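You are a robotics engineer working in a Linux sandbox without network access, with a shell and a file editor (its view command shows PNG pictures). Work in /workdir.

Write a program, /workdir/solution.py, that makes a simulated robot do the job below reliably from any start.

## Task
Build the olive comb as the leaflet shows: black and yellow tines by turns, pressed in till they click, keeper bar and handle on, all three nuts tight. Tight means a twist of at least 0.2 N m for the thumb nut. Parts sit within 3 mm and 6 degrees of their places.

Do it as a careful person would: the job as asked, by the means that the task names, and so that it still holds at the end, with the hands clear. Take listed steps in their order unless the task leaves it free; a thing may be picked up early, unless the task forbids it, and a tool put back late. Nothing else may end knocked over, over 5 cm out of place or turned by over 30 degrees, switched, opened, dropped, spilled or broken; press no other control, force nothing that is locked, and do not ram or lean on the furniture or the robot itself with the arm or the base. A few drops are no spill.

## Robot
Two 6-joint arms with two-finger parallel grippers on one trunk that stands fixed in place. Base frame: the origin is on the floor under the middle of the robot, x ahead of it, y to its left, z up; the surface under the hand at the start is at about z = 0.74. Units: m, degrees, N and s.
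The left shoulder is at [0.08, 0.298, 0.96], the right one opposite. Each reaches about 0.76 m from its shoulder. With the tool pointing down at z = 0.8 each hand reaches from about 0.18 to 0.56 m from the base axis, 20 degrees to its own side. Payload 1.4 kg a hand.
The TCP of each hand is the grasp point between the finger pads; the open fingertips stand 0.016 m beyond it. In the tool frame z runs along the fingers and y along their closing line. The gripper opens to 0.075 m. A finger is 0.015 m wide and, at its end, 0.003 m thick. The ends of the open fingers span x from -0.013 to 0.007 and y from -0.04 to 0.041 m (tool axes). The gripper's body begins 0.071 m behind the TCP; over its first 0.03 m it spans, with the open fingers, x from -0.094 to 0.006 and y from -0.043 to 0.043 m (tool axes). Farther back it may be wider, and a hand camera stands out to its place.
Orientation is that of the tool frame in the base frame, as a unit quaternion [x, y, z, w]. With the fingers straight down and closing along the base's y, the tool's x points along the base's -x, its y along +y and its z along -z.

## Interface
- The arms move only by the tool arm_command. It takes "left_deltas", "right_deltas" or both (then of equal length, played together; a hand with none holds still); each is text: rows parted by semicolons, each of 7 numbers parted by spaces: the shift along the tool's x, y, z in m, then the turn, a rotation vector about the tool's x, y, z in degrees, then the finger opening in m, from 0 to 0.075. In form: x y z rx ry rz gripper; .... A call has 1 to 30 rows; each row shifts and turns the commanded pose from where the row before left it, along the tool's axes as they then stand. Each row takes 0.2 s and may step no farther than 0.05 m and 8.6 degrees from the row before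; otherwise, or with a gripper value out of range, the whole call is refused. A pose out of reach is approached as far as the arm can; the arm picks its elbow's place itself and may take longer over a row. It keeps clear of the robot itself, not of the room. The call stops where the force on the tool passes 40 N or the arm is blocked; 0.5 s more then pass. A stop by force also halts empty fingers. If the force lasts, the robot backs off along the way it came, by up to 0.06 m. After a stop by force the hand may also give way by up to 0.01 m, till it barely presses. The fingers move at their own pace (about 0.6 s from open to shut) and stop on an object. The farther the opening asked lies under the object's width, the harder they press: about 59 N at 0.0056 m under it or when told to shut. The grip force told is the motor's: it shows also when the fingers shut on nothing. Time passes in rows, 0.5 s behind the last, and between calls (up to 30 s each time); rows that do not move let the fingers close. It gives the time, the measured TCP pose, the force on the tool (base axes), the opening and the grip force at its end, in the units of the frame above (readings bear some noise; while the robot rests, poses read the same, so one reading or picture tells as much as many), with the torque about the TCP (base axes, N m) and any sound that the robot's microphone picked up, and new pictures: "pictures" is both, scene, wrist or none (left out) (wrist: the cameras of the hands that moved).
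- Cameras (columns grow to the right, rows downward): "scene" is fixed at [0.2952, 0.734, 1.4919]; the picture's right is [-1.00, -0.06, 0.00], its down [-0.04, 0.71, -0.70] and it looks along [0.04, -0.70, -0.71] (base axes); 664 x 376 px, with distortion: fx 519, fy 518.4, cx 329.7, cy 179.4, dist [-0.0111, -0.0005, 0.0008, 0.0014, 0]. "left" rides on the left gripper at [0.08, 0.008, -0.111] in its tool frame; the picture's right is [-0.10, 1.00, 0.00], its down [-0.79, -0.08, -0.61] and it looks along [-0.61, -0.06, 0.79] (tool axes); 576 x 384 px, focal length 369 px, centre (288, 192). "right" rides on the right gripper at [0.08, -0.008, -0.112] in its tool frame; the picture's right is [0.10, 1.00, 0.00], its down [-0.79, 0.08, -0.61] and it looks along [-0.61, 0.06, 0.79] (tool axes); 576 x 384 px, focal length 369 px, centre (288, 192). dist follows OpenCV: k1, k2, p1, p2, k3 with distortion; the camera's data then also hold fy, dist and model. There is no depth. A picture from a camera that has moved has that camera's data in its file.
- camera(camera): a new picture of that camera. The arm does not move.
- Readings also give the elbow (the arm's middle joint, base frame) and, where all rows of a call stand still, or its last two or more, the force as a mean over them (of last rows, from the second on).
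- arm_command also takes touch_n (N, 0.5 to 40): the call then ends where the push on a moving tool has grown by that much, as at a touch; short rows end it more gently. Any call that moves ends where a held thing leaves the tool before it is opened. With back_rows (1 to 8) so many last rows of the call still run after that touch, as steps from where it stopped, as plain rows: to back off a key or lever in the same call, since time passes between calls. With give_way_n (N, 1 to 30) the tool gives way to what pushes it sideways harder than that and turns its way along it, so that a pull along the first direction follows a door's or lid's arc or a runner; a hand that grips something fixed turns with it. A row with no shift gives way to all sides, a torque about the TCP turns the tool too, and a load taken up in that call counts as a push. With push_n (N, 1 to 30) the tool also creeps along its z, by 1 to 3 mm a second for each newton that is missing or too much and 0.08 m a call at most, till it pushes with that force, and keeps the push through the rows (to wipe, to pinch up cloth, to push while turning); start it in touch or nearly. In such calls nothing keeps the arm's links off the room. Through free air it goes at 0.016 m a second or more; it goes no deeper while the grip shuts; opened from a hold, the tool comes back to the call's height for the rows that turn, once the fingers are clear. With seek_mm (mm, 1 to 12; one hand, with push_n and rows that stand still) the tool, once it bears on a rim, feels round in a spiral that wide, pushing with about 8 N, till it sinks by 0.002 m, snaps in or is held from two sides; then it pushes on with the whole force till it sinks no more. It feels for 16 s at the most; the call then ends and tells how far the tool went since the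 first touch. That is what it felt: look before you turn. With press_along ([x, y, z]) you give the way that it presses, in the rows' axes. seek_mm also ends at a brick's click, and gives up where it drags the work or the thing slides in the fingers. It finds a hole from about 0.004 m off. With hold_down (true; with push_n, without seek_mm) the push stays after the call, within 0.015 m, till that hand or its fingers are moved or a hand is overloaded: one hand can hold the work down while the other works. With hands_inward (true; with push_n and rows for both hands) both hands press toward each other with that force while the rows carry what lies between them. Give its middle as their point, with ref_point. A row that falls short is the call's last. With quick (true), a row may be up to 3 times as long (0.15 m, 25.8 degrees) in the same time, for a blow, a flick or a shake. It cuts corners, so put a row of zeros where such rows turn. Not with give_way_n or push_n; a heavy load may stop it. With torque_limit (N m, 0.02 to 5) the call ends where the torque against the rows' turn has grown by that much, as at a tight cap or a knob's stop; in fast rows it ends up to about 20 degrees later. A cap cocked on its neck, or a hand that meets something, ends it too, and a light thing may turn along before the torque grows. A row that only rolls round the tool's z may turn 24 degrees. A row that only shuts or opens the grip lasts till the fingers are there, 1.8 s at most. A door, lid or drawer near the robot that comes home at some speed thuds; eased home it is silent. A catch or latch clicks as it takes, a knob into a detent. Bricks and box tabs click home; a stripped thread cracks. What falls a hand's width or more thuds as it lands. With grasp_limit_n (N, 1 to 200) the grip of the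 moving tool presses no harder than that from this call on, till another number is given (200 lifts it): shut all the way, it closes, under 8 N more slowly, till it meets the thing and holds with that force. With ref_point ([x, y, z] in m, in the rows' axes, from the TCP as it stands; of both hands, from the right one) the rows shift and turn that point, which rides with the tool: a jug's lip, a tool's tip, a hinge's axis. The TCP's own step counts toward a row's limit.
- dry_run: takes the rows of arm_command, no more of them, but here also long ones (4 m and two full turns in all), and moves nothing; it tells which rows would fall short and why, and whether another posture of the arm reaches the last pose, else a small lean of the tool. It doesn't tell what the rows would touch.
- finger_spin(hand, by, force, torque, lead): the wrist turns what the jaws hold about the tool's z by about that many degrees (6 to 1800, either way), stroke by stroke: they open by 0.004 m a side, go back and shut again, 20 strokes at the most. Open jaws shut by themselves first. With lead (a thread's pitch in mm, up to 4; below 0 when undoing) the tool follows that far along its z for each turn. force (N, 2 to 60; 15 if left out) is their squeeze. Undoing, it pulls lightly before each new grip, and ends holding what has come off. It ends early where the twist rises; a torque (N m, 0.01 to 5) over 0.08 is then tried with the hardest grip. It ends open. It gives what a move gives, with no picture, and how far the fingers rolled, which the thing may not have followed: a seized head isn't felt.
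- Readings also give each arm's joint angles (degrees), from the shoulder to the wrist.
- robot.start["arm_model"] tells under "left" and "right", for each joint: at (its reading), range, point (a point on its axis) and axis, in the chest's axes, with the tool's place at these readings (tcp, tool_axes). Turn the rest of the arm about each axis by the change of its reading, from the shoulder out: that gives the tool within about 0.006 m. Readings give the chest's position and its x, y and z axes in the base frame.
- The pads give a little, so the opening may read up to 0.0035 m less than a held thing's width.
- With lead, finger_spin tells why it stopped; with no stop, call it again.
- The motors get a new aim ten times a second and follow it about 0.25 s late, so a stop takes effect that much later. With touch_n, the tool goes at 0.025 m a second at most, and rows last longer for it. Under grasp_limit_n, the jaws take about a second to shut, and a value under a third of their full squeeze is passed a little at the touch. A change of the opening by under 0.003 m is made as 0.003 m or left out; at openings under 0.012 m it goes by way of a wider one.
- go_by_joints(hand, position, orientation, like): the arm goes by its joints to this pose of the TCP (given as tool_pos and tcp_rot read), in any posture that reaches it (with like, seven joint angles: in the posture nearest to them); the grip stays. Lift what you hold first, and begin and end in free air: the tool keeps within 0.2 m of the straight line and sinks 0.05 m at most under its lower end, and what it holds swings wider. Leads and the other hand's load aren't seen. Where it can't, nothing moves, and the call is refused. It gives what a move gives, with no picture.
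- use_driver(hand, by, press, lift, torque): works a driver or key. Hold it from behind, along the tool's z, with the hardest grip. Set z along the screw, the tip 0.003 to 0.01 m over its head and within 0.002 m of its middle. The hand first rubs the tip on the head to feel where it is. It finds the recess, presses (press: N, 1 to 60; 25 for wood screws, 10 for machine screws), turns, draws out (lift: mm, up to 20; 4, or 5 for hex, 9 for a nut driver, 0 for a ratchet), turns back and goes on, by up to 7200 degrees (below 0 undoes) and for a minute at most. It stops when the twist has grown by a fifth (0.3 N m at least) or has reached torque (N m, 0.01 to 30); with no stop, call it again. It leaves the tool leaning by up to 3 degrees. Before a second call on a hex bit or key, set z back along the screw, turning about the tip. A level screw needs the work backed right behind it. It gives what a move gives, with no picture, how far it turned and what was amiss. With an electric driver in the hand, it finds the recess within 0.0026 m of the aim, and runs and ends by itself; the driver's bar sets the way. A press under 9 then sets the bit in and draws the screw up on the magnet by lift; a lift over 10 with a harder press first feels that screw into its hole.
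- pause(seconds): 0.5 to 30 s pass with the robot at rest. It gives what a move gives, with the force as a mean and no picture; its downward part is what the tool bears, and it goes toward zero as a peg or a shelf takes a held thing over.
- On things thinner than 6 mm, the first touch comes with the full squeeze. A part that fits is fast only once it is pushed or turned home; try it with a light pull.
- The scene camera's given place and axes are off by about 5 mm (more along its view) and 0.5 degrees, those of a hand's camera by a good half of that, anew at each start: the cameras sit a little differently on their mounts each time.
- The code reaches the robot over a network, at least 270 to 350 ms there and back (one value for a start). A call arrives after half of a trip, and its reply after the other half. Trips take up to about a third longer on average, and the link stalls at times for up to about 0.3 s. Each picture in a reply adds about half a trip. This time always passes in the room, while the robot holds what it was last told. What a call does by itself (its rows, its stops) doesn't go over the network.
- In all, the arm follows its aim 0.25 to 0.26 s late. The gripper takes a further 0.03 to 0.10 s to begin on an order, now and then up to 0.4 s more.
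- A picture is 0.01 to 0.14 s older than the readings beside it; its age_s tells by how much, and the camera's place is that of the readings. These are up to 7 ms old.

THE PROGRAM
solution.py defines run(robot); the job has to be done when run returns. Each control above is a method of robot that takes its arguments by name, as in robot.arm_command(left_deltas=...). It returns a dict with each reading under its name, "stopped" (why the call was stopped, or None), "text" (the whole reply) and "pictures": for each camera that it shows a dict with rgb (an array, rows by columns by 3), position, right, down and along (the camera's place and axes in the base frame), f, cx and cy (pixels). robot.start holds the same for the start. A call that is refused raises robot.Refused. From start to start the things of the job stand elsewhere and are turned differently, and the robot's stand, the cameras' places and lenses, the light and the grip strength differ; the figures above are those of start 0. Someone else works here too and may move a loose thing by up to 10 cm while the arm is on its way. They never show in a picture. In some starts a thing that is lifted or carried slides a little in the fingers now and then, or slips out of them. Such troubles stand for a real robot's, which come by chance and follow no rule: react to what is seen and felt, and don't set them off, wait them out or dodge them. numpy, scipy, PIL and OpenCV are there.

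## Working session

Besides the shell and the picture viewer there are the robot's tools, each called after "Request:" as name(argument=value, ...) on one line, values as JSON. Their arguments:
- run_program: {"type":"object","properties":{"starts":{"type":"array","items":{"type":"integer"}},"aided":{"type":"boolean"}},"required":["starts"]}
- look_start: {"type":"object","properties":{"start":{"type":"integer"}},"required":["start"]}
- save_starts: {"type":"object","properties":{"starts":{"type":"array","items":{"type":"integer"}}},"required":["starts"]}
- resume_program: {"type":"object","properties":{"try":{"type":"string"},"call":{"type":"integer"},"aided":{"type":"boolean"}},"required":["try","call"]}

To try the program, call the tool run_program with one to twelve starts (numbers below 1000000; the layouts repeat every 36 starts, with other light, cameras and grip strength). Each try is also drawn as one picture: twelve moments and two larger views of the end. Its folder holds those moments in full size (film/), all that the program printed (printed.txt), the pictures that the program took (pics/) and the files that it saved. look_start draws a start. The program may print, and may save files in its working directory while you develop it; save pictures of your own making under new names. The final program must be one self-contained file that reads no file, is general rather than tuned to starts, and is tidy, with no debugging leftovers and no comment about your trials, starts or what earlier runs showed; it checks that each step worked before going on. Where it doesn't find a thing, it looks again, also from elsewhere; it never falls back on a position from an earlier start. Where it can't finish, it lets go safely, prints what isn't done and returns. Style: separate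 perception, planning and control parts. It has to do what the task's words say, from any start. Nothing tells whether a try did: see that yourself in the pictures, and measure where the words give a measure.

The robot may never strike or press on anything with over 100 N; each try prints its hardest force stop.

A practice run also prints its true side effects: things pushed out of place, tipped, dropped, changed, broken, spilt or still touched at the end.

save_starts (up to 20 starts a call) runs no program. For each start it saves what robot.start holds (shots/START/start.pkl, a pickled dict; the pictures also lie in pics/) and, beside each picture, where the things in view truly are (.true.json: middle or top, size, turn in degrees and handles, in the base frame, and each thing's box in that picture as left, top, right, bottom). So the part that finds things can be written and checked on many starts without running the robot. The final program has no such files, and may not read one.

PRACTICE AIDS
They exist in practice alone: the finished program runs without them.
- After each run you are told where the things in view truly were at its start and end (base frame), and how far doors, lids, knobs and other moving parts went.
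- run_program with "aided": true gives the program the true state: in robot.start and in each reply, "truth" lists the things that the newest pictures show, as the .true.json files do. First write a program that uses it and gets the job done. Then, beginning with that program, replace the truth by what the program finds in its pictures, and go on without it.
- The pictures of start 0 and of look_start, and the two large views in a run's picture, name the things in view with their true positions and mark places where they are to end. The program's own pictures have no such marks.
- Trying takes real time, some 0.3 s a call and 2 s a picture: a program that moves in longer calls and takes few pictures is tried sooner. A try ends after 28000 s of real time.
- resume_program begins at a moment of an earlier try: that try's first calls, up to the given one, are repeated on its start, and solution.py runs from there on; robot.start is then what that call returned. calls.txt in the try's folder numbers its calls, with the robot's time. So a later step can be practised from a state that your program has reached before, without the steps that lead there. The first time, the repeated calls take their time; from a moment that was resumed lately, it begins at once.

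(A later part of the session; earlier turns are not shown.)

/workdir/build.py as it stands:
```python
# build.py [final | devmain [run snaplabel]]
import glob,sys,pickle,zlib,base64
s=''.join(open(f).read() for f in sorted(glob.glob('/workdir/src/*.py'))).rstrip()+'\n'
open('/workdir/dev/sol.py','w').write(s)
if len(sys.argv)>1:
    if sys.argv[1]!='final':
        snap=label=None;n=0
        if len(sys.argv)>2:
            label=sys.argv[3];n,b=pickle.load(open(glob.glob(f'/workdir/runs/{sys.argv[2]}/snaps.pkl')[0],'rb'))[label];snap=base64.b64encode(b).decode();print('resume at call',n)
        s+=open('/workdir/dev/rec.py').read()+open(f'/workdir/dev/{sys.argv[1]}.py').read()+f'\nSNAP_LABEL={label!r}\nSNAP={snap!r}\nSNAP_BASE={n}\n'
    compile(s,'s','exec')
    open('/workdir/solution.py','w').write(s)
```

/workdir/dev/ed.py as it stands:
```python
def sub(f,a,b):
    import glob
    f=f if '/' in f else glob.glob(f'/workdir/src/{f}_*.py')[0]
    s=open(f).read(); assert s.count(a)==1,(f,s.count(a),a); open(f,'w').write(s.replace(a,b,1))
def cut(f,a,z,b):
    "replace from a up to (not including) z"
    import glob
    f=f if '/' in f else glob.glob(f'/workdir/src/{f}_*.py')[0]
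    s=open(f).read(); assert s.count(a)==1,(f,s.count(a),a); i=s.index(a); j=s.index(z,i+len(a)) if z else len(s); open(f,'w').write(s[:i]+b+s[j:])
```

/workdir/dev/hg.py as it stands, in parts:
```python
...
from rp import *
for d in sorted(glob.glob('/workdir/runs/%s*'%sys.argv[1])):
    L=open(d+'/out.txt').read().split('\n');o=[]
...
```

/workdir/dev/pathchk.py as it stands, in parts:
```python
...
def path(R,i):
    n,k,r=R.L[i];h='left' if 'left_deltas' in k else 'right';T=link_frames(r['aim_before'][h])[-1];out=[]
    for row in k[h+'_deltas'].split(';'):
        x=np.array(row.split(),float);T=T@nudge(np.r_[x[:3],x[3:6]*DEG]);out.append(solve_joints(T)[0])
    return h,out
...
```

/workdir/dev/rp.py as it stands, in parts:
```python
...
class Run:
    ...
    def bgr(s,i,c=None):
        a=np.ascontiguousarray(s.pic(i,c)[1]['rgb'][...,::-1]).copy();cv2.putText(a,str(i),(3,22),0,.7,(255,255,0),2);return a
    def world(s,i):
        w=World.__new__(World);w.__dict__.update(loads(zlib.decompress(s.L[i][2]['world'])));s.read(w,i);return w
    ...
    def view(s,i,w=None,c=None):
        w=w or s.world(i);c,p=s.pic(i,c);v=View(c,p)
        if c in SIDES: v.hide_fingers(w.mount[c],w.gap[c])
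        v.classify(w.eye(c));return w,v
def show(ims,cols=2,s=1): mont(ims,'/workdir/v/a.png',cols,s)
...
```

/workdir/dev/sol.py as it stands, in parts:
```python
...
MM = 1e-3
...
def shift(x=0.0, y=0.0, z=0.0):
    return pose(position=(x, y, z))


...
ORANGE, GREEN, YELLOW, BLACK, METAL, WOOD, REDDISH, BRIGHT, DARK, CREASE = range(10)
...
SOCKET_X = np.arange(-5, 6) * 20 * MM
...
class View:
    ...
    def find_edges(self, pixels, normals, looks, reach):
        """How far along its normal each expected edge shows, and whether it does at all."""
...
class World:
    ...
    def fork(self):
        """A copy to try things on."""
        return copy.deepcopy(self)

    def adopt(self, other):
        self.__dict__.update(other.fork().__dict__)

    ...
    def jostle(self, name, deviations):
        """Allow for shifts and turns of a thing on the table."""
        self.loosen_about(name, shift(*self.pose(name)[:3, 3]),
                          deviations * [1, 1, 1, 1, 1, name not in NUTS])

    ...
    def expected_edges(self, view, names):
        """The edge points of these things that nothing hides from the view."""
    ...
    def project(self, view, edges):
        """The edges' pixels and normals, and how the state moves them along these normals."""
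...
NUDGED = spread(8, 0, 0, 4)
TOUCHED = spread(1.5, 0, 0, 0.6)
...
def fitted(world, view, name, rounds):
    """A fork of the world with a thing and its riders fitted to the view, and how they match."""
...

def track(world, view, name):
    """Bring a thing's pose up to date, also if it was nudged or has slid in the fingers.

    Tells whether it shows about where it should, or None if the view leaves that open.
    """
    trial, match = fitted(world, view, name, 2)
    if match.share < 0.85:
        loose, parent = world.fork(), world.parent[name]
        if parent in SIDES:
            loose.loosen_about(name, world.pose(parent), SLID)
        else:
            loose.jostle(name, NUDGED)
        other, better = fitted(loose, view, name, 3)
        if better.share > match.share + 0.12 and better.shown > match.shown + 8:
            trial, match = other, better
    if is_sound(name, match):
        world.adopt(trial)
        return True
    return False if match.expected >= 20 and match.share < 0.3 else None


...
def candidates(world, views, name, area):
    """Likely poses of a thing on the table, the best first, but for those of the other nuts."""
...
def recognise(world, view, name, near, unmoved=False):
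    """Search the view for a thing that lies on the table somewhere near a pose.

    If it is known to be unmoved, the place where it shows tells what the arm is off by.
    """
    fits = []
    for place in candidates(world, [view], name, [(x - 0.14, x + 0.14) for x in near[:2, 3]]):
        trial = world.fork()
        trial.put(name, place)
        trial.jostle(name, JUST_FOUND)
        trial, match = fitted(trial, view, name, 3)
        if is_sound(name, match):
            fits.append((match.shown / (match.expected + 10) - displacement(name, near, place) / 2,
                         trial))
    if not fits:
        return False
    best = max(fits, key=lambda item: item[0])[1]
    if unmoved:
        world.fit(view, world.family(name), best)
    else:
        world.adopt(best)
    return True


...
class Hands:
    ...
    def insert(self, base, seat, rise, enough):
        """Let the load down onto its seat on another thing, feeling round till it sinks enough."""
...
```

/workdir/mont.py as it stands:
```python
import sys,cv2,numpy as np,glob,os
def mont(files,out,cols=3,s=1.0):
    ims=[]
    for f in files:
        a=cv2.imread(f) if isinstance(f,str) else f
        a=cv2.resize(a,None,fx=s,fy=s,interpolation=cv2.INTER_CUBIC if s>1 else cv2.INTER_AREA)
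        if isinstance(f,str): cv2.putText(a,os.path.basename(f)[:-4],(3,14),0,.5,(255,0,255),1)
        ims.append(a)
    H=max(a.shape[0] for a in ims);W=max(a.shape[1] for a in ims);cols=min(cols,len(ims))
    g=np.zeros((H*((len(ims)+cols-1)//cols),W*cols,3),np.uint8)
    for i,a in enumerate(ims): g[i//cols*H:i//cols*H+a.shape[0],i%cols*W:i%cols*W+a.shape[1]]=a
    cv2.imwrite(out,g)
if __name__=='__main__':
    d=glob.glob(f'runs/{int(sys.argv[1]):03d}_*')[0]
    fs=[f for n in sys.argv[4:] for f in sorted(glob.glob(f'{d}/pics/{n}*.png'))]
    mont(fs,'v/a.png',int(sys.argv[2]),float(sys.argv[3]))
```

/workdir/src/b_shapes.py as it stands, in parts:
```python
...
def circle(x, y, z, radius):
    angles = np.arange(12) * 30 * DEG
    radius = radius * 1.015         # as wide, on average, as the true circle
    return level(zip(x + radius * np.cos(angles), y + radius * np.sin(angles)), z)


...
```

```bash
cd /workdir && export OMP_NUM_THREADS=1 && grep " bar " runs/021_start37/out.txt | head -9 | cut -c1-150;  grep " bar " runs/021_start54/out.txt | head -9 | cut -c1-150; sed -n '/^def bar_shape/,/^def handle_shape/p' src/b_shapes.py; cat dev/viz.py | head -20; cat > /tmp/q.py <<'EOF'
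import sys,re;sys.path.insert(0,'/workdir/dev')
from rp import *
ims=[]
for run,i in (('37',232),('37',234),('37',245),('45',252),('54',82),('38',281)):
    R=Run('021_start'+run);w,v=R.view(i);t,m=fitted(w,v,'bar',2)
    e=t.expected_edges(v,['bar']);p,n,_=t.project(v,e);off,f=v.find_edges(p,n,e.looks,np.full(len(p),2.0));a=R.bgr(i)
    for q,ok in zip(p,f&(abs(off)<1.5)): cv2.circle(a,tuple(q.round().astype(int)),1,(0,255,0) if ok else (0,0,255),-1)
    ims.append(a)
show(ims,3,1)
EOF
python /tmp/q.py
```

```text
[27 57] > find bar (v v v) right
[29 64]   recognise right bar True 312/312 312/312 268/311 [ 281.3 -365.   740. ] [ 0.   0.  89.4] arm [-0.2 -0.9 -2.4]
[47 122]   track right bar None 0/0 0/0 [0. 0. 0.] [-0. -0.  0.] arm [0. 0. 0.]
[228 548] > take bar (1 1 1)
[232 560]   track right bar True 272/272 [ 0.  -0.5 -0. ] [-0.  0.  0.] arm [-2.   0.9  0.6]
[234 564]   track right bar True 19/265 228/265 [-1.5 -4.4 -0. ] [0.  0.  0.4] arm [-0.   0.  -0.1]
[241 580]   track right bar None 120/219 131/215 [-0.  0.  0.] [0. 0. 0.] arm [0. 0. 0.]
[245 589]   track right bar True 132/218 146/218 [-0.5 -0.1 -0.3] [-0.  -0.4 -0.3] arm [0. 0. 0.]
[248 594]   track right bar True 112/218 138/212 [ 1.2 -0.  -0.4] [ 0.  -4.2  0. ] arm [0. 0. 0.]
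[21 45] > find bar (v v v) right
[23 51]   recognise right bar True 266/306 267/306 265/304 [ 433.4 -297.4  740. ] [ 0.  0. 91.] arm [ 0.6  1.2 -1.8]
[41 100]   track right bar None 2/19 2/18 [0. 0. 0.] [-0.  0. -0.] arm [0. 0. 0.]
[78 179] > move bar (0.548 -0.537 0)
[80 195]   track right bar None 0/0 0/0 [0. 0. 0.] [ 0.  0. -0.] arm [0. 0. 0.]
[80 195] > take bar (1 4 0)
[82 202]   track right bar True 230/260 [-1.9 -1.  -0. ] [-0.  -0.   0.1] arm [-1.7 -1.1 -0.1]
[84 206]   track right bar True 332/371 [-0.2 -0.1 -0. ] [-0. -0.  0.] arm [-0.2 -0.1  0.2]
[88 218] > find_again bar right
def bar_shape():
    holes = [(x, 6) for x in SOCKET_X / MM] + [(stud.x / MM, 3.7) for stud in BAR_STUDS]
    loops = [Loop(rectangle(-160, 160, -12, 12, 12), BRIGHT)]
    loops += [Loop(circle(x, 0, 12, radius), DARK) for x, radius in holes]
    inside = (grid((-154, -132, -116, 116, 132, 154), (-5, 5), [12])
              + grid(range(-90, 91, 20), (-7, 7), [12]))
    around = grid(np.linspace(-150, 150, 9), (-28, 28), [8]) + grid((-172, 172), (-6, 0, 6), [10])
    return Shape([box(-160, 160, -12, 12, 0, 12)], loops,
                 [(inside, METAL, 1), (around, METAL, -1)])


def handle_shape():
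import numpy as np,cv2
import sol as S
def overlay(w,v,names=None,s=2,lab=''):
    a=cv2.resize(np.clip(v.rgb,0,255).astype(np.uint8)[...,::-1],None,fx=s,fy=s,interpolation=cv2.INTER_CUBIC).copy()
    e=w.expected_edges(v,names or w.things())
    if len(e.points):
        p,_,_=w.project(v,e)
        for x in p: cv2.circle(a,tuple(int(c) for c in ((x+.5)*s-.5)*16),int(8*s),(255,0,255),-1,cv2.LINE_AA,4)
    cv2.putText(a,str(lab),(3,22),0,.7,(255,255,0),2)
    return a
```

View /workdir/v/a.png

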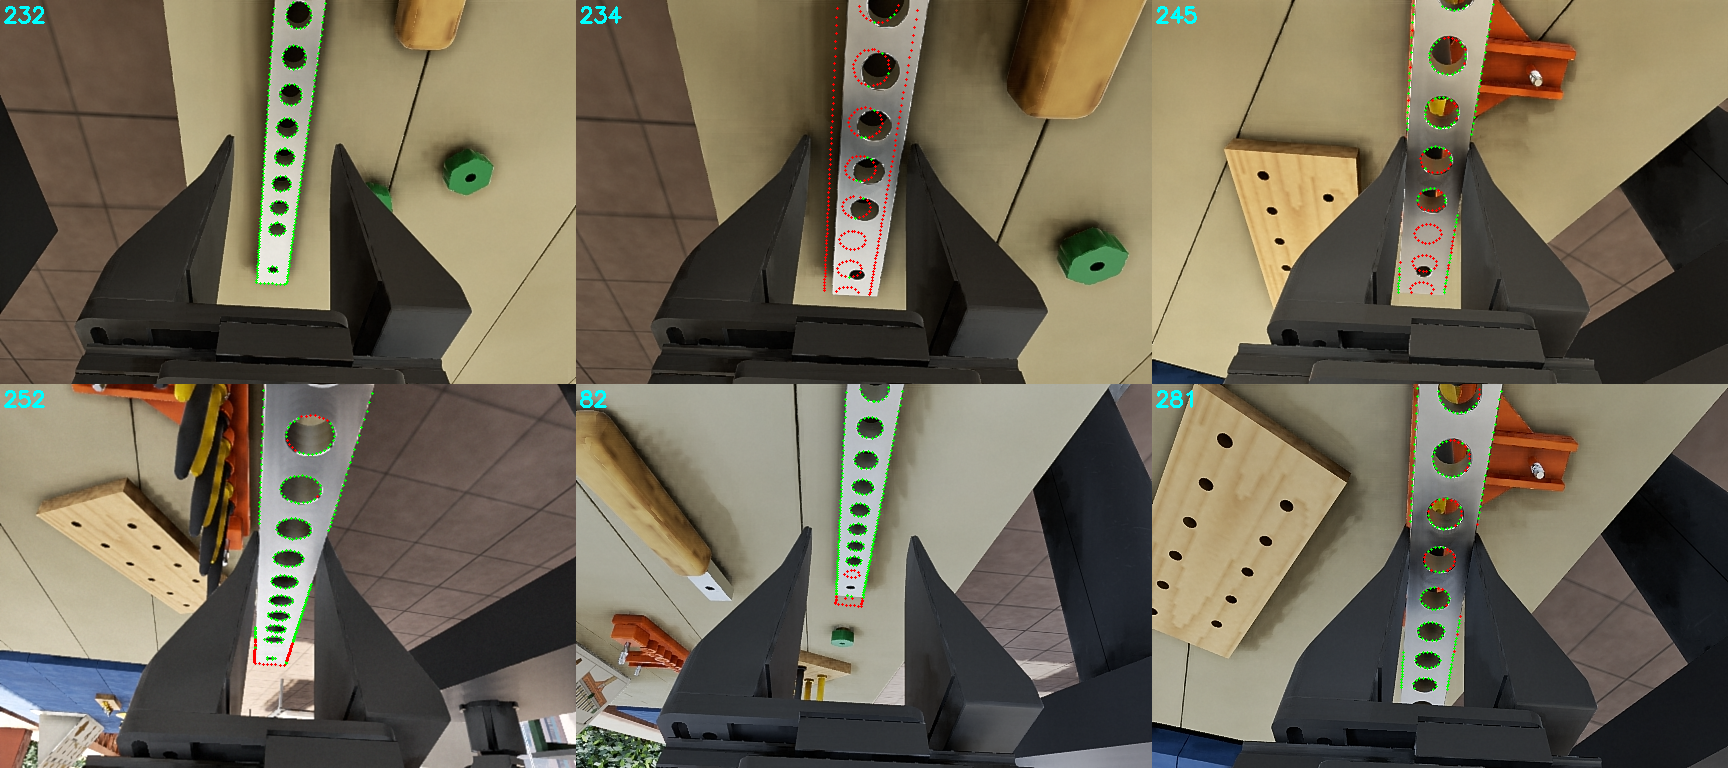

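```bash
cd /workdir && export OMP_NUM_THREADS=1 && python - <<'EOF'
import sys; sys.path.insert(0,'dev')
from ed import *
sub('c','''def track(world, view, name):
''','''def miscount(world, view):
    """By how far along its row of holes the bar is mistaken, to judge by where the row ends."""
    signs = np.zeros(2 * len(SOCKET_X) - 1)
    for first in (0, len(SOCKET_X) - 1):
        trial = world.fork()
        trial.place["bar"] = world.place["bar"] @ shift(SOCKET_X[first])
        edges = trial.expected_edges(view, ["bar"])
        pixels, normals, _ = trial.project(view, edges)
        for index, x in enumerate(SOCKET_X, first):
            rim = (edges.looks == DARK) & (abs(edges.points[:, 0] - x) < 8 * MM)
            if rim.sum() >= 6:
                signs[index] = view.find_edges(pixels[rim], normals[rim], edges.looks[rim],
                                               np.full(rim.sum(), 1.5))[1].mean() - 0.35
    doubt = 0.15 * (SOCKET_X != 0) + abs(SOCKET_X)
    return SOCKET_X[np.argmax(np.convolve(signs, np.ones(len(SOCKET_X)), "valid") - doubt)]


def accept(world, trial, view, name):
    world.adopt(trial)
    if name == "bar":
        world.place[name] = world.place[name] @ shift(miscount(world, view))


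def track(world, view, name):
''')
sub('c','''        world.adopt(trial)
        return True
''','''        accept(world, trial, view, name)
        return True
''')
sub('c','''        world.adopt(best)
''','''        accept(world, best, view, name)
''')
sub('c','''    for place in candidates(world, [view], name, [(x - 0.14, x + 0.14) for x in near[:2, 3]]):
''','''    area = [(x - 0.14, x + 0.14) for x in near[:2, 3]]
    for place in candidates(world, [view], name, area):
''')
EOF
grep -n "^SOCKET_X" src/*.py; python build.py; cat > /tmp/q.py <<'EOF'
import sys,re;sys.path.insert(0,'/workdir/dev')
from rp import *
for d in sorted(glob.glob('/workdir/runs/%s*'%sys.argv[1])):
    R=Run(os.path.basename(d));out=[]
    calls=[(int(l[1:].split()[0]),'reco' in l) for l in open(d+'/out.txt') if re.search(r'(track|recognise) \w+ bar True',l)][:11]
    for i,rec in calls:
        w,v=R.view(i)
        if rec: w.place['bar']=R.world(R.P[R.P.index(i)+1]).place['bar'];w.parent['bar']=None;w.jostle('bar',TOUCHED)
        t,m=fitted(w,v,'bar',2)
        if m.share<.6: w.jostle('bar',NUDGED);t,m=fitted(w,v,'bar',3)
        out.append('%d:%d'%(i,miscount(t,v)*1000))
    print(d[-3:],*out)
EOF
python /tmp/q.py 021
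```

```text
src/b_shapes.py:9:SOCKET_X = np.arange(-5, 6) * 20 * MM
104 23:0 245:0 247:0 251:0 253:0
106 25:0
t37 29:0 232:0 234:80 245:-80 248:-100 254:-100 263:-100 272:-100 280:-100 289:-80 297:-100
t38 29:0 272:0 274:0 278:0 281:0
t44 25:0 43:0 45:0 52:0 54:0 67:0 306:0 308:0 312:0 316:0
t45 31:0 51:0 53:0 59:0 62:0 246:0 248:0 252:0 256:0
t50 23:0 52:0 271:0 273:0 276:0 278:0
t51 25:0 83:0 252:0 254:0 260:0 263:0
t54 23:-20 82:-20 84:-20 90:0 92:0 109:0 117:0 125:0 133:0 147:0
t59 25:0 41:0 43:0 45:0 54:20 56:20 308:60 310:60 315:60 317:60 321:60
t60 27:0 53:0 274:0 276:0 280:0 283:0
t77
```

```bash
cd /workdir && export OMP_NUM_THREADS=1 && cat > /tmp/q2.py <<'EOF'
import sys,re;sys.path.insert(0,'/workdir/dev')
from rp import *
def signs(world,view,look,reach):
    out=['  ']*21
    for first in (0, len(SOCKET_X) - 1):
        trial = world.fork()
        trial.place["bar"] = world.place["bar"] @ shift(SOCKET_X[first])
        edges = trial.expected_edges(view, ["bar"])
        pixels, normals, _ = trial.project(view, edges)
        for index, x in enumerate(SOCKET_X, first):
            rim = (edges.looks == DARK) & (abs(edges.points[:, 0] - x) < 8 * MM)
            if rim.sum() >= 6:
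                out[index] = '%2d'%(9.9*view.find_edges(pixels[rim], normals[rim], np.full(rim.sum(),look),np.full(rim.sum(), reach))[1].mean())
    return ''.join(out).strip()
for run,i in (('37',234),('37',245),('37',248),('37',289),('45',252),('54',82),('38',281),('104',253),('60',283),('59',56),('59',317),('54',23)):
    R=Run('021_start'+run);w,v=R.view(i)
    if i==23: w.place['bar']=R.world(R.P[R.P.index(i)+1]).place['bar'];w.jostle('bar',TOUCHED)
    t,m=fitted(w,v,'bar',2)
    if m.share<.5: w.jostle('bar',NUDGED);t,m=fitted(w,v,'bar',3)
    print(run,i,'%.2f'%m.share,'|',signs(t,v,DARK,1.5),'|',signs(t,v,DARK,3.),'|',signs(t,v,CREASE,2.5))
EOF
python /tmp/q2.py
```

```text
37 234 0.86 | 0 3 0 9 9 9 9 9 | 0 3 0 9 9 9 9 9 | 0 3 0 9 9 9 9 9
37 245 0.61 | 9 7 7 4 5 0 1 0 | 9 9 9 4 8 0 1 0 | 9 9 9 5 8 0 1 0
37 248 0.51 | 8 6 6 2 3 0 0 0 | 9 9 9 2 6 0 0 0 | 9 9 9 6 6 0 1 0
37 289 0.62 | 7 9 7 3 0 0 | 9 9 9 3 0 1 | 9 9 9 7 0 1
45 252 0.80 | 6 9 9 9 9 9 9 9 9 0 3 0 0 0 | 7 9 9 9 9 9 9 9 9 0 6 0 0 0 | 9 9 9 9 9 9 9 9 9 0 6 1 0 0
54 82 0.88 | 9 9 9 9 9 9 9 9 0 3 0 0 0 0 | 9 9 9 9 9 9 9 9 0 3 4 0 0 0 | 9 9 9 9 9 9 9 9 0 3 6 0 0 4
38 281 0.88 | 8 7 4 4 9 9 9 9 | 9 9 9 5 9 9 9 9 | 9 9 9 7 9 9 9 9
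104 253 0.80 | 9 6 4 3 9 9 9 9 | 9 9 6 5 9 9 9 9 | 9 9 9 7 9 9 9 9
60 283 0.72 | 9 7 4 4 9 9 9 9 | 9 8 5 4 9 9 9 9 | 9 8 8 8 9 9 9 9
59 56 1.00 | 9 9 9 9 9 9 9 9 9 | 9 9 9 9 9 9 9 9 9 | 9 9 9 9 9 9 9 9 9
59 317 0.83 | 0 9 5 6 8 9 9 9 | 0 9 6 6 9 9 9 9 | 0 9 9 9 9 9 9 9
54 23 0.87 | 0 0 3 0 9 9 9 9 9 9 9 9 9 9 9 0 3 0 0 0 0 | 0 0 4 0 9 9 9 9 9 9 9 9 9 9 9 0 4 0 0 0 0 | 0 1 4 0 9 9 9 9 9 9 9 9 9 9 9 0 3 1 0 0 0
```

```bash
cd /workdir && ls && wc -l src/*.py && cat src/a_geometry.py src/b_shapes.py
```

```text
build.py
dev
k0.py
mont.py
pics
runs
shots
solution.py
src
src_v0
src_v1
start0
tab.py
v
   203 src/a_geometry.py
   296 src/b_shapes.py
   667 src/c_perception.py
   147 src/d_planning.py
   403 src/e_grips.py
   194 src/f_control.py
   527 src/g_job.py
  2437 total
"""Build the olive comb: yellow tines, black tines, keeper bar, two nuts, handle, last nut.

The file has five parts.
  Models      poses, the arm's kinematics and the shapes of the parts
  Perception  fits the shapes to the pictures, and calibrates the arms as it does so
  Planning    grasps, places on the table and collision-free paths
  Control     rows for the arms, with the joints' friction taken out
  Job         the leaflet's steps, each of them checked
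Poses are 4 x 4 matrices. Lengths are metres, but the drawings of the shapes are in millimetres.
"""
import contextlib
import copy
import functools
import itertools
from dataclasses import dataclass

import cv2
import numpy as np
from scipy.ndimage import gaussian_filter1d
from scipy.spatial import cKDTree
from scipy.spatial.transform import Rotation

MM = 1e-3
DEG = np.pi / 180
TABLE_Z = 0.74
SIDES = ("left", "right")
OTHER = {"left": "right", "right": "left"}


class Trouble(Exception):
    """A step did not work out."""


class Lost(Trouble):
    """A thing is not where it was taken to be."""

    def __init__(self, name):
        super().__init__(f"the {name} is not where it was")
        self.name = name


# =============================================================================================
# Models: poses
# =============================================================================================

def pose(rotation=np.eye(3), position=(0, 0, 0)):
    out = np.eye(4)
    out[:3, :3], out[:3, 3] = rotation, position
    return out


def shift(x=0.0, y=0.0, z=0.0):
    return pose(position=(x, y, z))


def turn(x=0.0, y=0.0, z=0.0):
    """The pose that a rotation vector stands for."""
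    return pose(cv2.Rodrigues(np.array([x, y, z], float))[0])


def nudge(six):
    """The pose of a shift and a rotation vector."""
    return shift(*six[:3]) @ turn(*six[3:])


def rotation_vector(frame):
    return Rotation.from_matrix(frame[..., :3, :3]).as_rotvec()


def inverse(frame):
    return np.linalg.inv(frame)


def apply(frame, points):
    """Points (n x 3) as one pose, or each of a stack of poses, moves them."""
    return points @ np.swapaxes(frame[..., :3, :3], -1, -2) + frame[..., None, :3, 3]


def length(vectors):
    return np.linalg.norm(vectors, axis=-1)


def unit(vectors):
    return vectors / np.maximum(length(vectors), 1e-12)[..., None]


def wrap(angle, period=2 * np.pi):
    return (angle + period / 2) % period - period / 2


def on_table(x, y, yaw):
    """One pose, or a stack of poses, flat on the table."""
    x, y, yaw = np.broadcast_arrays(x, y, yaw)
    out = np.zeros(x.shape + (4, 4)) + shift(z=TABLE_Z)
    out[..., 0, 0] = out[..., 1, 1] = np.cos(yaw)
    out[..., 1, 0], out[..., 0, 1] = np.sin(yaw), -np.sin(yaw)
    out[..., 0, 3], out[..., 1, 3] = x, y
    return out


def yaw_of(frame):
    return np.arctan2(frame[..., 1, 0], frame[..., 0, 0])


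def tilt_of(frame):
    return np.arccos(np.clip(frame[..., 2, 2], -1, 1))


def between(start, end, shares):
    """Poses along the straight way from one pose to another."""
    spin = rotation_vector(inverse(start) @ end)
    way = end[:3, 3] - start[:3, 3]
    return np.array([shift(*(way * s)) @ start @ turn(*(spin * s)) for s in shares])


def hinge_twists(points, axes):
    """The twists (6 x n: velocity at the origin, spin) of unit turns about lines."""
    return np.c_[np.cross(points, axes), axes].T


def frame_twists(frame):
    """The twists (6 x 6) of unit shifts along, and unit turns about, a frame's axes."""
    shifts = np.vstack([frame[:3, :3], np.zeros((3, 3))])
    return np.hstack([shifts, hinge_twists(frame[:3, 3], frame[:3, :3].T)])


def from_axes(axes, position):
    """The pose with the proper rotation that is nearest to three rounded axes."""
    u, _, vt = np.linalg.svd(np.transpose(axes))
    return pose(u @ vt, position)


# =============================================================================================
# Models: the arm
# =============================================================================================

ARM_BASE = {"left": shift(0.06, 0.3, 0.96), "right": shift(0.06, -0.3, 0.96)}
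READING_SIGNS = {"left": np.array([-1, 1, 1, 1, 1, 1]), "right": np.array([1, 1, 1, 1, -1, -1])}
READING_ZEROS = np.array([0, 0, 90, 90, 90, 0])
JOINT_LOW = np.array([-120, -60, -88, -178, -88, -118]) * DEG
JOINT_HIGH = np.array([120, 118, 85, -2, 88, 118]) * DEG
JOINT_AXES = np.array([[0, 0, 1], [0, 1, 0], [0, 1, 0], [0, 1, 0], [1, 0, 0], [0, 0, 1.0]])
LINKS = np.array([[0, 0, 0], [20, 0, 0], [0, 0, 264], [245, 0, 60], [0, 0, -74], [0, 0, 0]]) * MM
LINK_SHIFTS = [shift(*link) for link in LINKS]
JOINT_SPINS = [np.pad(np.cross(np.eye(3), axis), (0, 1)) for axis in JOINT_AXES]
FINGERS_DOWN = turn(y=np.pi)
WRIST_TO_TOOL = FINGERS_DOWN @ shift(0.044, 0, 0.1663)
CAMERA_MOUNT = {
    "left": from_axes([[-0.0974, 0.9953, 0], [-0.7872, -0.077, -0.6119], [-0.609, -0.0597, 0.791]],
                      (0.0802, 0.0081, -0.1118)),
    "right": from_axes([[0.0974, 0.9953, 0], [-0.7872, 0.077, -0.6119], [-0.609, 0.0597, 0.791]],
                       (0.0802, -0.0081, -0.1118)),
}


def link_frames(joints):
    """The frames after each joint, and then the tool's, from the arm's base."""
    frames = [np.eye(4)]
    angles = np.moveaxis(joints, -1, 0)[..., None, None]
    for link, spin, sine, cosine in zip(LINK_SHIFTS, JOINT_SPINS, np.sin(angles), np.cos(angles)):
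        frames.append(frames[-1] @ (link + sine * spin + (1 - cosine) * (spin @ spin)))
    return np.array(frames[1:] + [frames[-1] @ WRIST_TO_TOOL])


def joint_twists(frames):
    axes = np.einsum("nij,nj->ni", frames[:6, :3, :3], JOINT_AXES)
    return hinge_twists(frames[:6, :3, 3], axes)


def solve_joints(tools):
    """Joint angles for tool poses (from the arm's base), and the reach that is left over."""
    wrist = tools @ inverse(WRIST_TO_TOOL)
    x, y, z = np.moveaxis(wrist[..., :3, 3], -1, 0)
    swing = np.arctan2(y, x)
    rest = on_table(0, 0, -swing)[..., :3, :3] @ wrist[..., :3, :3]
    pitch = np.arctan2(rest[..., 0, 2], rest[..., 2, 2])
    sway = -np.arcsin(np.clip(rest[..., 1, 2], -1, 1))
    roll = np.arctan2(rest[..., 1, 0], rest[..., 1, 1])
    ahead = np.hypot(x, y) - LINKS[1, 0] - LINKS[4, 2] * np.sin(pitch)
    up = z - LINKS[4, 2] * np.cos(pitch)
    upper, fore, span = length(LINKS[2]), length(LINKS[3]), np.hypot(ahead, up)
    bend = np.arccos(np.clip((span**2 - upper**2 - fore**2) / (2 * upper * fore), -1, 1))
    shoulder = np.arctan2(ahead, up) - np.arctan2(fore * np.sin(bend), upper + fore * np.cos(bend))
    elbow = bend - np.arctan2(LINKS[3, 0], LINKS[3, 2])
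    joints = np.stack([swing, shoulder, elbow, pitch - shoulder - elbow, sway, roll], -1)
    return joints, upper + fore - span


def sag_loads(joints):
    """Roughly the torques (N m) of the arm's own weight on shoulder and elbow."""
    shoulder, elbow = joints[..., 1], joints[..., 2]
    on_elbow = 4.2 * np.cos(shoulder + elbow - 0.24)
    return np.stack([7.2 * np.sin(shoulder) + on_elbow, on_elbow], -1)


def leaning(heading, lean, cant=0.0):
    """The tool's orientation when it points down, and ahead by `lean` towards `heading`.

    The closing line stays level, unless `cant` turns the tool about its own x axis.
    """
    return turn(z=heading) @ turn(y=-lean) @ FINGERS_DOWN @ turn(x=cant)


# =============================================================================================
# Models: the shapes of the parts
# =============================================================================================

ORANGE, GREEN, YELLOW, BLACK, METAL, WOOD, REDDISH, BRIGHT, DARK, CREASE = range(10)
PLAIN = -1                      # hides what lies behind it, but its own edges are not used

SOCKET_TOP = 24 * MM
SOCKET_X = np.arange(-5, 6) * 20 * MM
RACK_TOP = 16 * MM
TINE_PEG = 11 * MM              # a tine's origin is under its collar, above the peg
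TINE_HEIGHT = {BLACK: 88 * MM, YELLOW: 66 * MM}
RACK_SLOTS = {BLACK: [shift((i - 2.5) * 36 * MM, 24 * MM, RACK_TOP) for i in range(6)],
              YELLOW: [shift((i - 2) * 36 * MM, -24 * MM, RACK_TOP) for i in range(5)]}
BAR_SEAT = shift(z=28 * MM)
HANDLE_HOLE = 68 * MM           # from the handle's middle, along its y
HANDLE_SEAT = shift(y=-62 * MM - HANDLE_HOLE)
NUT_WIDTH = 27 * MM
NUT_LOBES = 0.8 * MM            # by which its rim is not round
PITCH = 1 * MM


@dataclass(frozen=True)
class Stud:
    """A stud in the head's frame: its place, its top and the face that its nut bears on."""
    x: float
    y: float
    top: float
    seat: float


BAR_STUDS = (Stud(143 * MM, 0, 53 * MM, 40 * MM), Stud(-143 * MM, 0, 53 * MM, 40 * MM))
HANDLE_STUD = Stud(0, -62 * MM, 31.5 * MM, 19 * MM)


class Solid:
    """A convex body between two polygons that have as many corners."""

    def __init__(self, low, high, look):
        low, high = np.array(low, float) * MM, np.array(high, float) * MM
        n = len(low)
        this = np.arange(n)
        after = (this + 1) % n
        self.look = look
        self.corners = np.vstack([low, high])
        self.middle = self.corners.mean(0)
        normals = np.vstack([np.cross(high[after] - low, high - low[after]),
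                             np.cross(low, low[after]).sum(0), np.cross(high, high[after]).sum(0)])
        faces = np.vstack([(low + low[after] + high + high[after]) / 4, low.mean(0), high.mean(0)])
        self.normals = unit(normals) * np.sign(((faces - self.middle) * normals).sum(1))[:, None]
        self.offsets = (self.normals * faces).sum(1)
        self.starts = np.vstack([low, low, high])
        self.ends = np.vstack([high, low[after], high[after]])
        self.face_a = self.normals[np.tile(this, 3)]
        self.face_b = self.normals[np.r_[(this - 1) % n, [n] * n, [n + 1] * n]]


class Loop:
    """A closed line on a face; `look` says how its inside differs from its outside."""

    def __init__(self, points, look, facing=1):
        self.look = look
        self.starts = np.array(points, float) * MM
        self.ends = np.roll(self.starts, -1, 0)
        self.middle = self.starts.mean(0)
        self.face_a = np.tile([0.0, 0.0, facing], (len(self.starts), 1))
        self.face_b = -self.face_a


class Shape:
    """Solids and loops, and probes: points that should (+) or should not (-) show a colour.

    Edges under the height `shaded` are lost in the thing's own shadow.
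    """

    def __init__(self, solids, loops=(), probes=(), shaded=-np.inf):
        parts = [*solids, *loops]
        counts = [len(part.starts) for part in parts]
        self.solids = solids
        self.probes = [(np.array(points, float) * MM, look, w) for points, look, w in probes]
        self.starts = np.vstack([part.starts for part in parts])
        self.ends = np.vstack([part.ends for part in parts])
        self.face_a = np.vstack([part.face_a for part in parts])
        self.face_b = np.vstack([part.face_b for part in parts])
        self.middles = np.repeat([part.middle for part in parts], counts, 0)
        self.looks = np.repeat([part.look for part in parts], counts)
        self.looks[np.maximum(self.starts, self.ends)[:, 2] < shaded * MM] = PLAIN
        self.is_loop = np.repeat([isinstance(part, Loop) for part in parts], counts)
        self.corners = np.vstack([solid.corners for solid in solids])
        self.normals = np.vstack([solid.normals for solid in solids])
        self.offsets = np.concatenate([solid.offsets for solid in solids])
        self.first_faces = np.cumsum([0] + [len(solid.offsets) for solid in solids[:-1]])
        self.solid_looks = np.array([solid.look for solid in solids])
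        self.centre = (self.corners.min(0) + self.corners.max(0)) / 2
        self.radius = length(self.corners - self.centre).max()

    def cloud(self):
        """Points along all edges and just under all faces, a few millimetres apart."""
        edges = [np.linspace(a, b, int(length(b - a) / (5 * MM)) + 2)
                 for a, b in zip(self.starts, self.ends)]
        lattice = np.array(grid(*(np.arange(high - 0.1 * MM, low, -10 * MM) for low, high
                                  in zip(self.corners.min(0), self.corners.max(0)))))
        skin = lattice[abs(self.distance(lattice) + 4 * MM) < 4 * MM]
        return thinned(np.vstack([self.corners, *edges, skin]), 4 * MM)

    def distance(self, points):
        """How far points lie outside the shape, at least; below zero inside it."""
        beyond = points @ self.normals.T - self.offsets
        return np.maximum.reduceat(beyond, self.first_faces, -1).min(-1)

    def cast(self, eye, points):
        """The share of the way from the eye to each point at which it meets the shape, and the
        look of what it meets."""
        shares, looks = np.full(len(points), np.inf), np.full(len(points), PLAIN)
        near = length(np.cross(unit(points - eye), self.centre - eye)) < self.radius
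        if near.any():
            slope = (points[near] - eye) @ self.normals.T + 1e-15
            crossing = (self.offsets - self.normals @ eye) / slope
            enter = np.maximum.reduceat(np.where(slope < 0, crossing, 0), self.first_faces, 1)
            leave = np.minimum.reduceat(np.where(slope > 0, crossing, 9), self.first_faces, 1)
            enter[enter >= leave] = np.inf
            shares[near], looks[near] = enter.min(1), self.solid_looks[enter.argmin(1)]
        return shares, looks

    def outline(self, eye, spacing):
        """Points on silhouettes and facing loops, an angle apart: places, outward ways, edges."""
        sight = eye - self.starts
        front_a, front_b = (sight * self.face_a).sum(1) > 0, (sight * self.face_b).sum(1) > 0
        edges = np.flatnonzero((front_a != front_b) & (self.looks != PLAIN)
                               & (front_a | ~self.is_loop))
        angles = length(unit(sight[edges]) - unit(eye - self.ends[edges]))
        passed = np.r_[0, np.cumsum(angles)]
        marks = np.arange(spacing / 2, passed[-1], spacing)
        index = np.searchsorted(passed, marks) - 1
        edges, share = edges[index], (marks - passed[index]) / angles[index]
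        along = self.ends[edges] - self.starts[edges]
        points = self.starts[edges] + share[:, None] * along
        outward = unit(np.cross(along, points - eye))
        outward *= np.sign(((points - self.middles[edges]) * outward).sum(1))[:, None]
        return points, outward, edges


def thinned(points, spacing):
    return points[np.unique(np.floor(points / spacing), axis=0, return_index=True)[1]]


def level(corners, z):
    return [(x, y, z) for x, y in corners]


def rectangle(x0, x1, y0, y1, z):
    return level([(x0, y0), (x1, y0), (x1, y1), (x0, y1)], z)


def circle(x, y, z, radius):
    angles = np.arange(12) * 30 * DEG
    radius = radius * 1.015         # as wide, on average, as the true circle
    return level(zip(x + radius * np.cos(angles), y + radius * np.sin(angles)), z)


def box(x0, x1, y0, y1, z0, z1, look=PLAIN):
    return Solid(rectangle(x0, x1, y0, y1, z0), rectangle(x0, x1, y0, y1, z1), look)


def cone(x, y, z0, z1, r0, r1, look=PLAIN):
    return Solid(circle(x, y, z0, r0), circle(x, y, z1, r1), look)


def grid(*axes):
    return list(itertools.product(*axes))


def head_shape():
    """The origin is on the table under the middle socket; the neck points along -y."""
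    web = [(-50.6, -17), (50.6, -17), (16, -60), (-16, -60)]
    solids = [box(-159.3, 159.3, -17, 17, 0.8, 11.2, ORANGE),
              box(-16, 16, -85.8, -17, 0.8, 7, ORANGE),
              Solid(level(web, 0.8), level(web, 5.7), ORANGE)]
    loops = []
    for s in (1, -1):
        solids += [box(s * 127.4, s * 158.5, -12.4, 12.4, 11, 27.7, ORANGE),
                   box(s * 11, s * 16, -85.8, -17, 7, 16, ORANGE)]
        loops += [Loop(rectangle(s * 127.4, s * 158.5, -12.4, 12.4, 27.7), CREASE),
                  Loop(rectangle(s * 11, s * 16, -85.8, -19, 16), CREASE)]
    for stud in (*BAR_STUDS, HANDLE_STUD):
        solids.append(cone(stud.x / MM, stud.y / MM, 7, stud.top / MM, 3, 3))
    for x in SOCKET_X / MM:
        solids.append(cone(x, 0, 11, 24, 9.1, 9.1, ORANGE))
        loops += [Loop(circle(x, 0, 24, 9.1), CREASE), Loop(circle(x, 0, 22.4, 4.1), DARK)]
    along = np.linspace(-150, 150, 11)
    inside = grid(along, (-9, 9), [8]) + grid((-11, 11), (-30, -45, -60, -76), [7])
    around = (grid(along, [36], [8]) + grid((-150, -110, -70, 70, 110, 150), [-36], [8])
              + grid((-178, 178), (-9, 9), [8]) + grid((-34, 34), [-76], [7]))
    return Shape(solids, loops, [(inside, ORANGE, 1), (around, ORANGE, -1)])


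def rack_shape():
    inside = grid(np.linspace(-100, 100, 6), (-38, 0, 38), [16])
    around = grid((-90, -30, 30, 90), (-68, 68), [8]) + grid((-130, 130), (-30, 0, 30), [8])
    return Shape([box(-112, 112, -48, 48, 0, 16)],
                 [Loop(rectangle(-112.1, 112.1, -48.1, 48.1, 16), CREASE)],
                 [(inside, WOOD, 1), (around, WOOD, -1)])


def tine_shape(colour):
    top = TINE_HEIGHT[colour] / MM
    profile = [(-TINE_PEG / MM, -9, 2.45, 3.68), (-9, 0, 3.68, 3.68), (0, 4.45, 7.5, 7.5),
               (4.45, top - 22, 4.8, 4.8), (top - 22, top, 4.8, 2.3)]
    solids = [cone(0, 0, *piece, colour) for piece in profile]
    return Shape(solids, [], [(grid([0], [0], np.linspace(3, top - 10, 6)), colour, 0.25)])


def bar_shape():
    holes = [(x, 6) for x in SOCKET_X / MM] + [(stud.x / MM, 3.7) for stud in BAR_STUDS]
    loops = [Loop(rectangle(-160, 160, -12, 12, 12), BRIGHT)]
    loops += [Loop(circle(x, 0, 12, radius), DARK) for x, radius in holes]
    inside = (grid((-154, -132, -116, 116, 132, 154), (-5, 5), [12])
              + grid(range(-90, 91, 20), (-7, 7), [12]))
    around = grid(np.linspace(-150, 150, 9), (-28, 28), [8]) + grid((-172, 172), (-6, 0, 6), [10])
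    return Shape([box(-160, 160, -12, 12, 0, 12)], loops,
                 [(inside, METAL, 1), (around, METAL, -1)])


def handle_shape():
    """A rounded wooden grip, and a flat tang along +y."""
    def ring(y, size):
        quarter = np.array([13 + 6.6j, 11.3 + 11.3j, 6.6 + 13j])
        return [(c.real, y, 13 + c.imag) for i in range(4) for c in size * quarter * 1j**i]

    rings = [ring(*at) for at in ((-92.7, 0.62), (-91, 0.86), (-86.3, 1), (32.4, 1), (37.1, 0.86),
                                  (38.8, 0.62))]
    grip = [Solid(a, b, WOOD) for a, b in itertools.pairwise(rings)]
    loops = [Loop(rectangle(-10, 10, 38, 91.8, 19.1), CREASE),
             Loop(circle(0, HANDLE_HOLE / MM, 19.1, 3.75), DARK)]
    along = np.linspace(-82, 28, 6)
    around = grid((-29, 29), along, [13]) + grid((-5, 5), (-110, 56), [13])
    return Shape([*grip, box(-10, 10, 36, 92, 7, 19.1)], loops,
                 [(grid((-5, 5), along, [13]), WOOD, 0.7), (around, WOOD, -0.9),
                  (grid((-4, 4), (48, 58, 82), [19]), METAL, 0.3),
                  (grid((-24, 24), (58, 82), [13]), METAL, -0.3)], shaded=8)


def nut_shape():
    return Shape([cone(0, 0, 0, 4.7, 6, 6), cone(0, 0, 4.7, 17, 13.1, 13.1, GREEN)],
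                 [Loop(circle(0, 0, 17, 3.1), DARK)],
                 [(circle(0, 0, 12, 8), GREEN, 1), (circle(0, 0, 11, 25), GREEN, -2)])


def leaflet_shape():
    """A sheet that leans on its stand, known by the three rows of combs that are drawn on it."""
    def strokes(middles):
        return [(x + along, -96.5 + 0.451 * (up - 0.2 * along), 0.892 * (up - 0.2 * along))
                for x, up in middles for along in (-36, -12, 12, 36)]

    drawn = [(0, 216), (133, 216), (-133, 120), (0, 120), (133, 120), (-133, 46), (0, 46)]
    blank = [(x, up + 24) for x, up in drawn] + [(x, up - 28) for x, up in drawn]
    return Shape([Solid(rectangle(-210, 210, -96.5, 96.5, 0), rectangle(-210, 210, 35, 40, 265),
                        PLAIN)], [],
                 [(strokes([(-133, 216)]), ORANGE, 0.4), (strokes(drawn), REDDISH, 0.6),
                  (strokes(blank), REDDISH, -0.6)])


@functools.lru_cache(maxsize=None)
def hand_shape(gap_mm, stroke_mm=0):
    """Fingers, gripper body, wrist motor and camera, in the tool's frame.

    With a stroke, the fingers fill all the room that they pass through as they open by that much.
    """
    camera = [[(x, y, z) for x, z in ((89, -105), (102, -122), (85, -136), (71, -118))]
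              for y in (-20, 20)]
    solids = [box(-94, 6, -43, 43, -101, -70), cone(-44, 0, -240, -101, 36, 36),
              Solid(*camera, PLAIN), box(-10, 80, -12, 12, -130, -114)]
    sections = [(16, -6.5, 3), (-12, -28, 7.5), (-40, -54, 19), (-56, -88, 25), (-70, -88, 28)]
    for s in (1, -1):
        rings = [rectangle(back, 6.3, s * gap_mm / 2, s * ((gap_mm + stroke_mm) / 2 + thick), z)
                 for z, back, thick in sections]
        solids += [Solid(a, b, PLAIN) for a, b in itertools.pairwise(rings)]
    return Shape(solids)


# A finger's outline as its own camera sees it, from the outer flank over the tip to the back edge;
# y counts from the pad.
FINGER_OUTLINE = np.array([[6.47, 24.6, -54], [6.08, 7.47, -11.91], [6.2, 2.55, 15.32],
                           [4.77, 0.26, 15.9], [-7.64, -0.37, 12.4], [-47.34, 1.99, -32.43]]) * MM

TINES = {f"{word} tine {i + 1}": colour for word, colour in (("yellow", YELLOW), ("black", BLACK))
         for i in range(len(RACK_SLOTS[colour]))}
NUTS = ("nut 1", "nut 2", "nut 3")
SHAPES = {"head": head_shape(), "rack": rack_shape(), "bar": bar_shape(), "handle": handle_shape(),
          "leaflet": leaflet_shape(), **{name: nut_shape() for name in NUTS},
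          **{name: tine_shape(colour) for name, colour in TINES.items()}}
LYING = {name: shift(z=7.5 * MM) @ turn(y=np.pi / 2 + 4.5 * MM / TINE_HEIGHT[TINES[name]])
         if name in TINES else np.eye(4) for name in SHAPES}     # how each thing rests on the table
```

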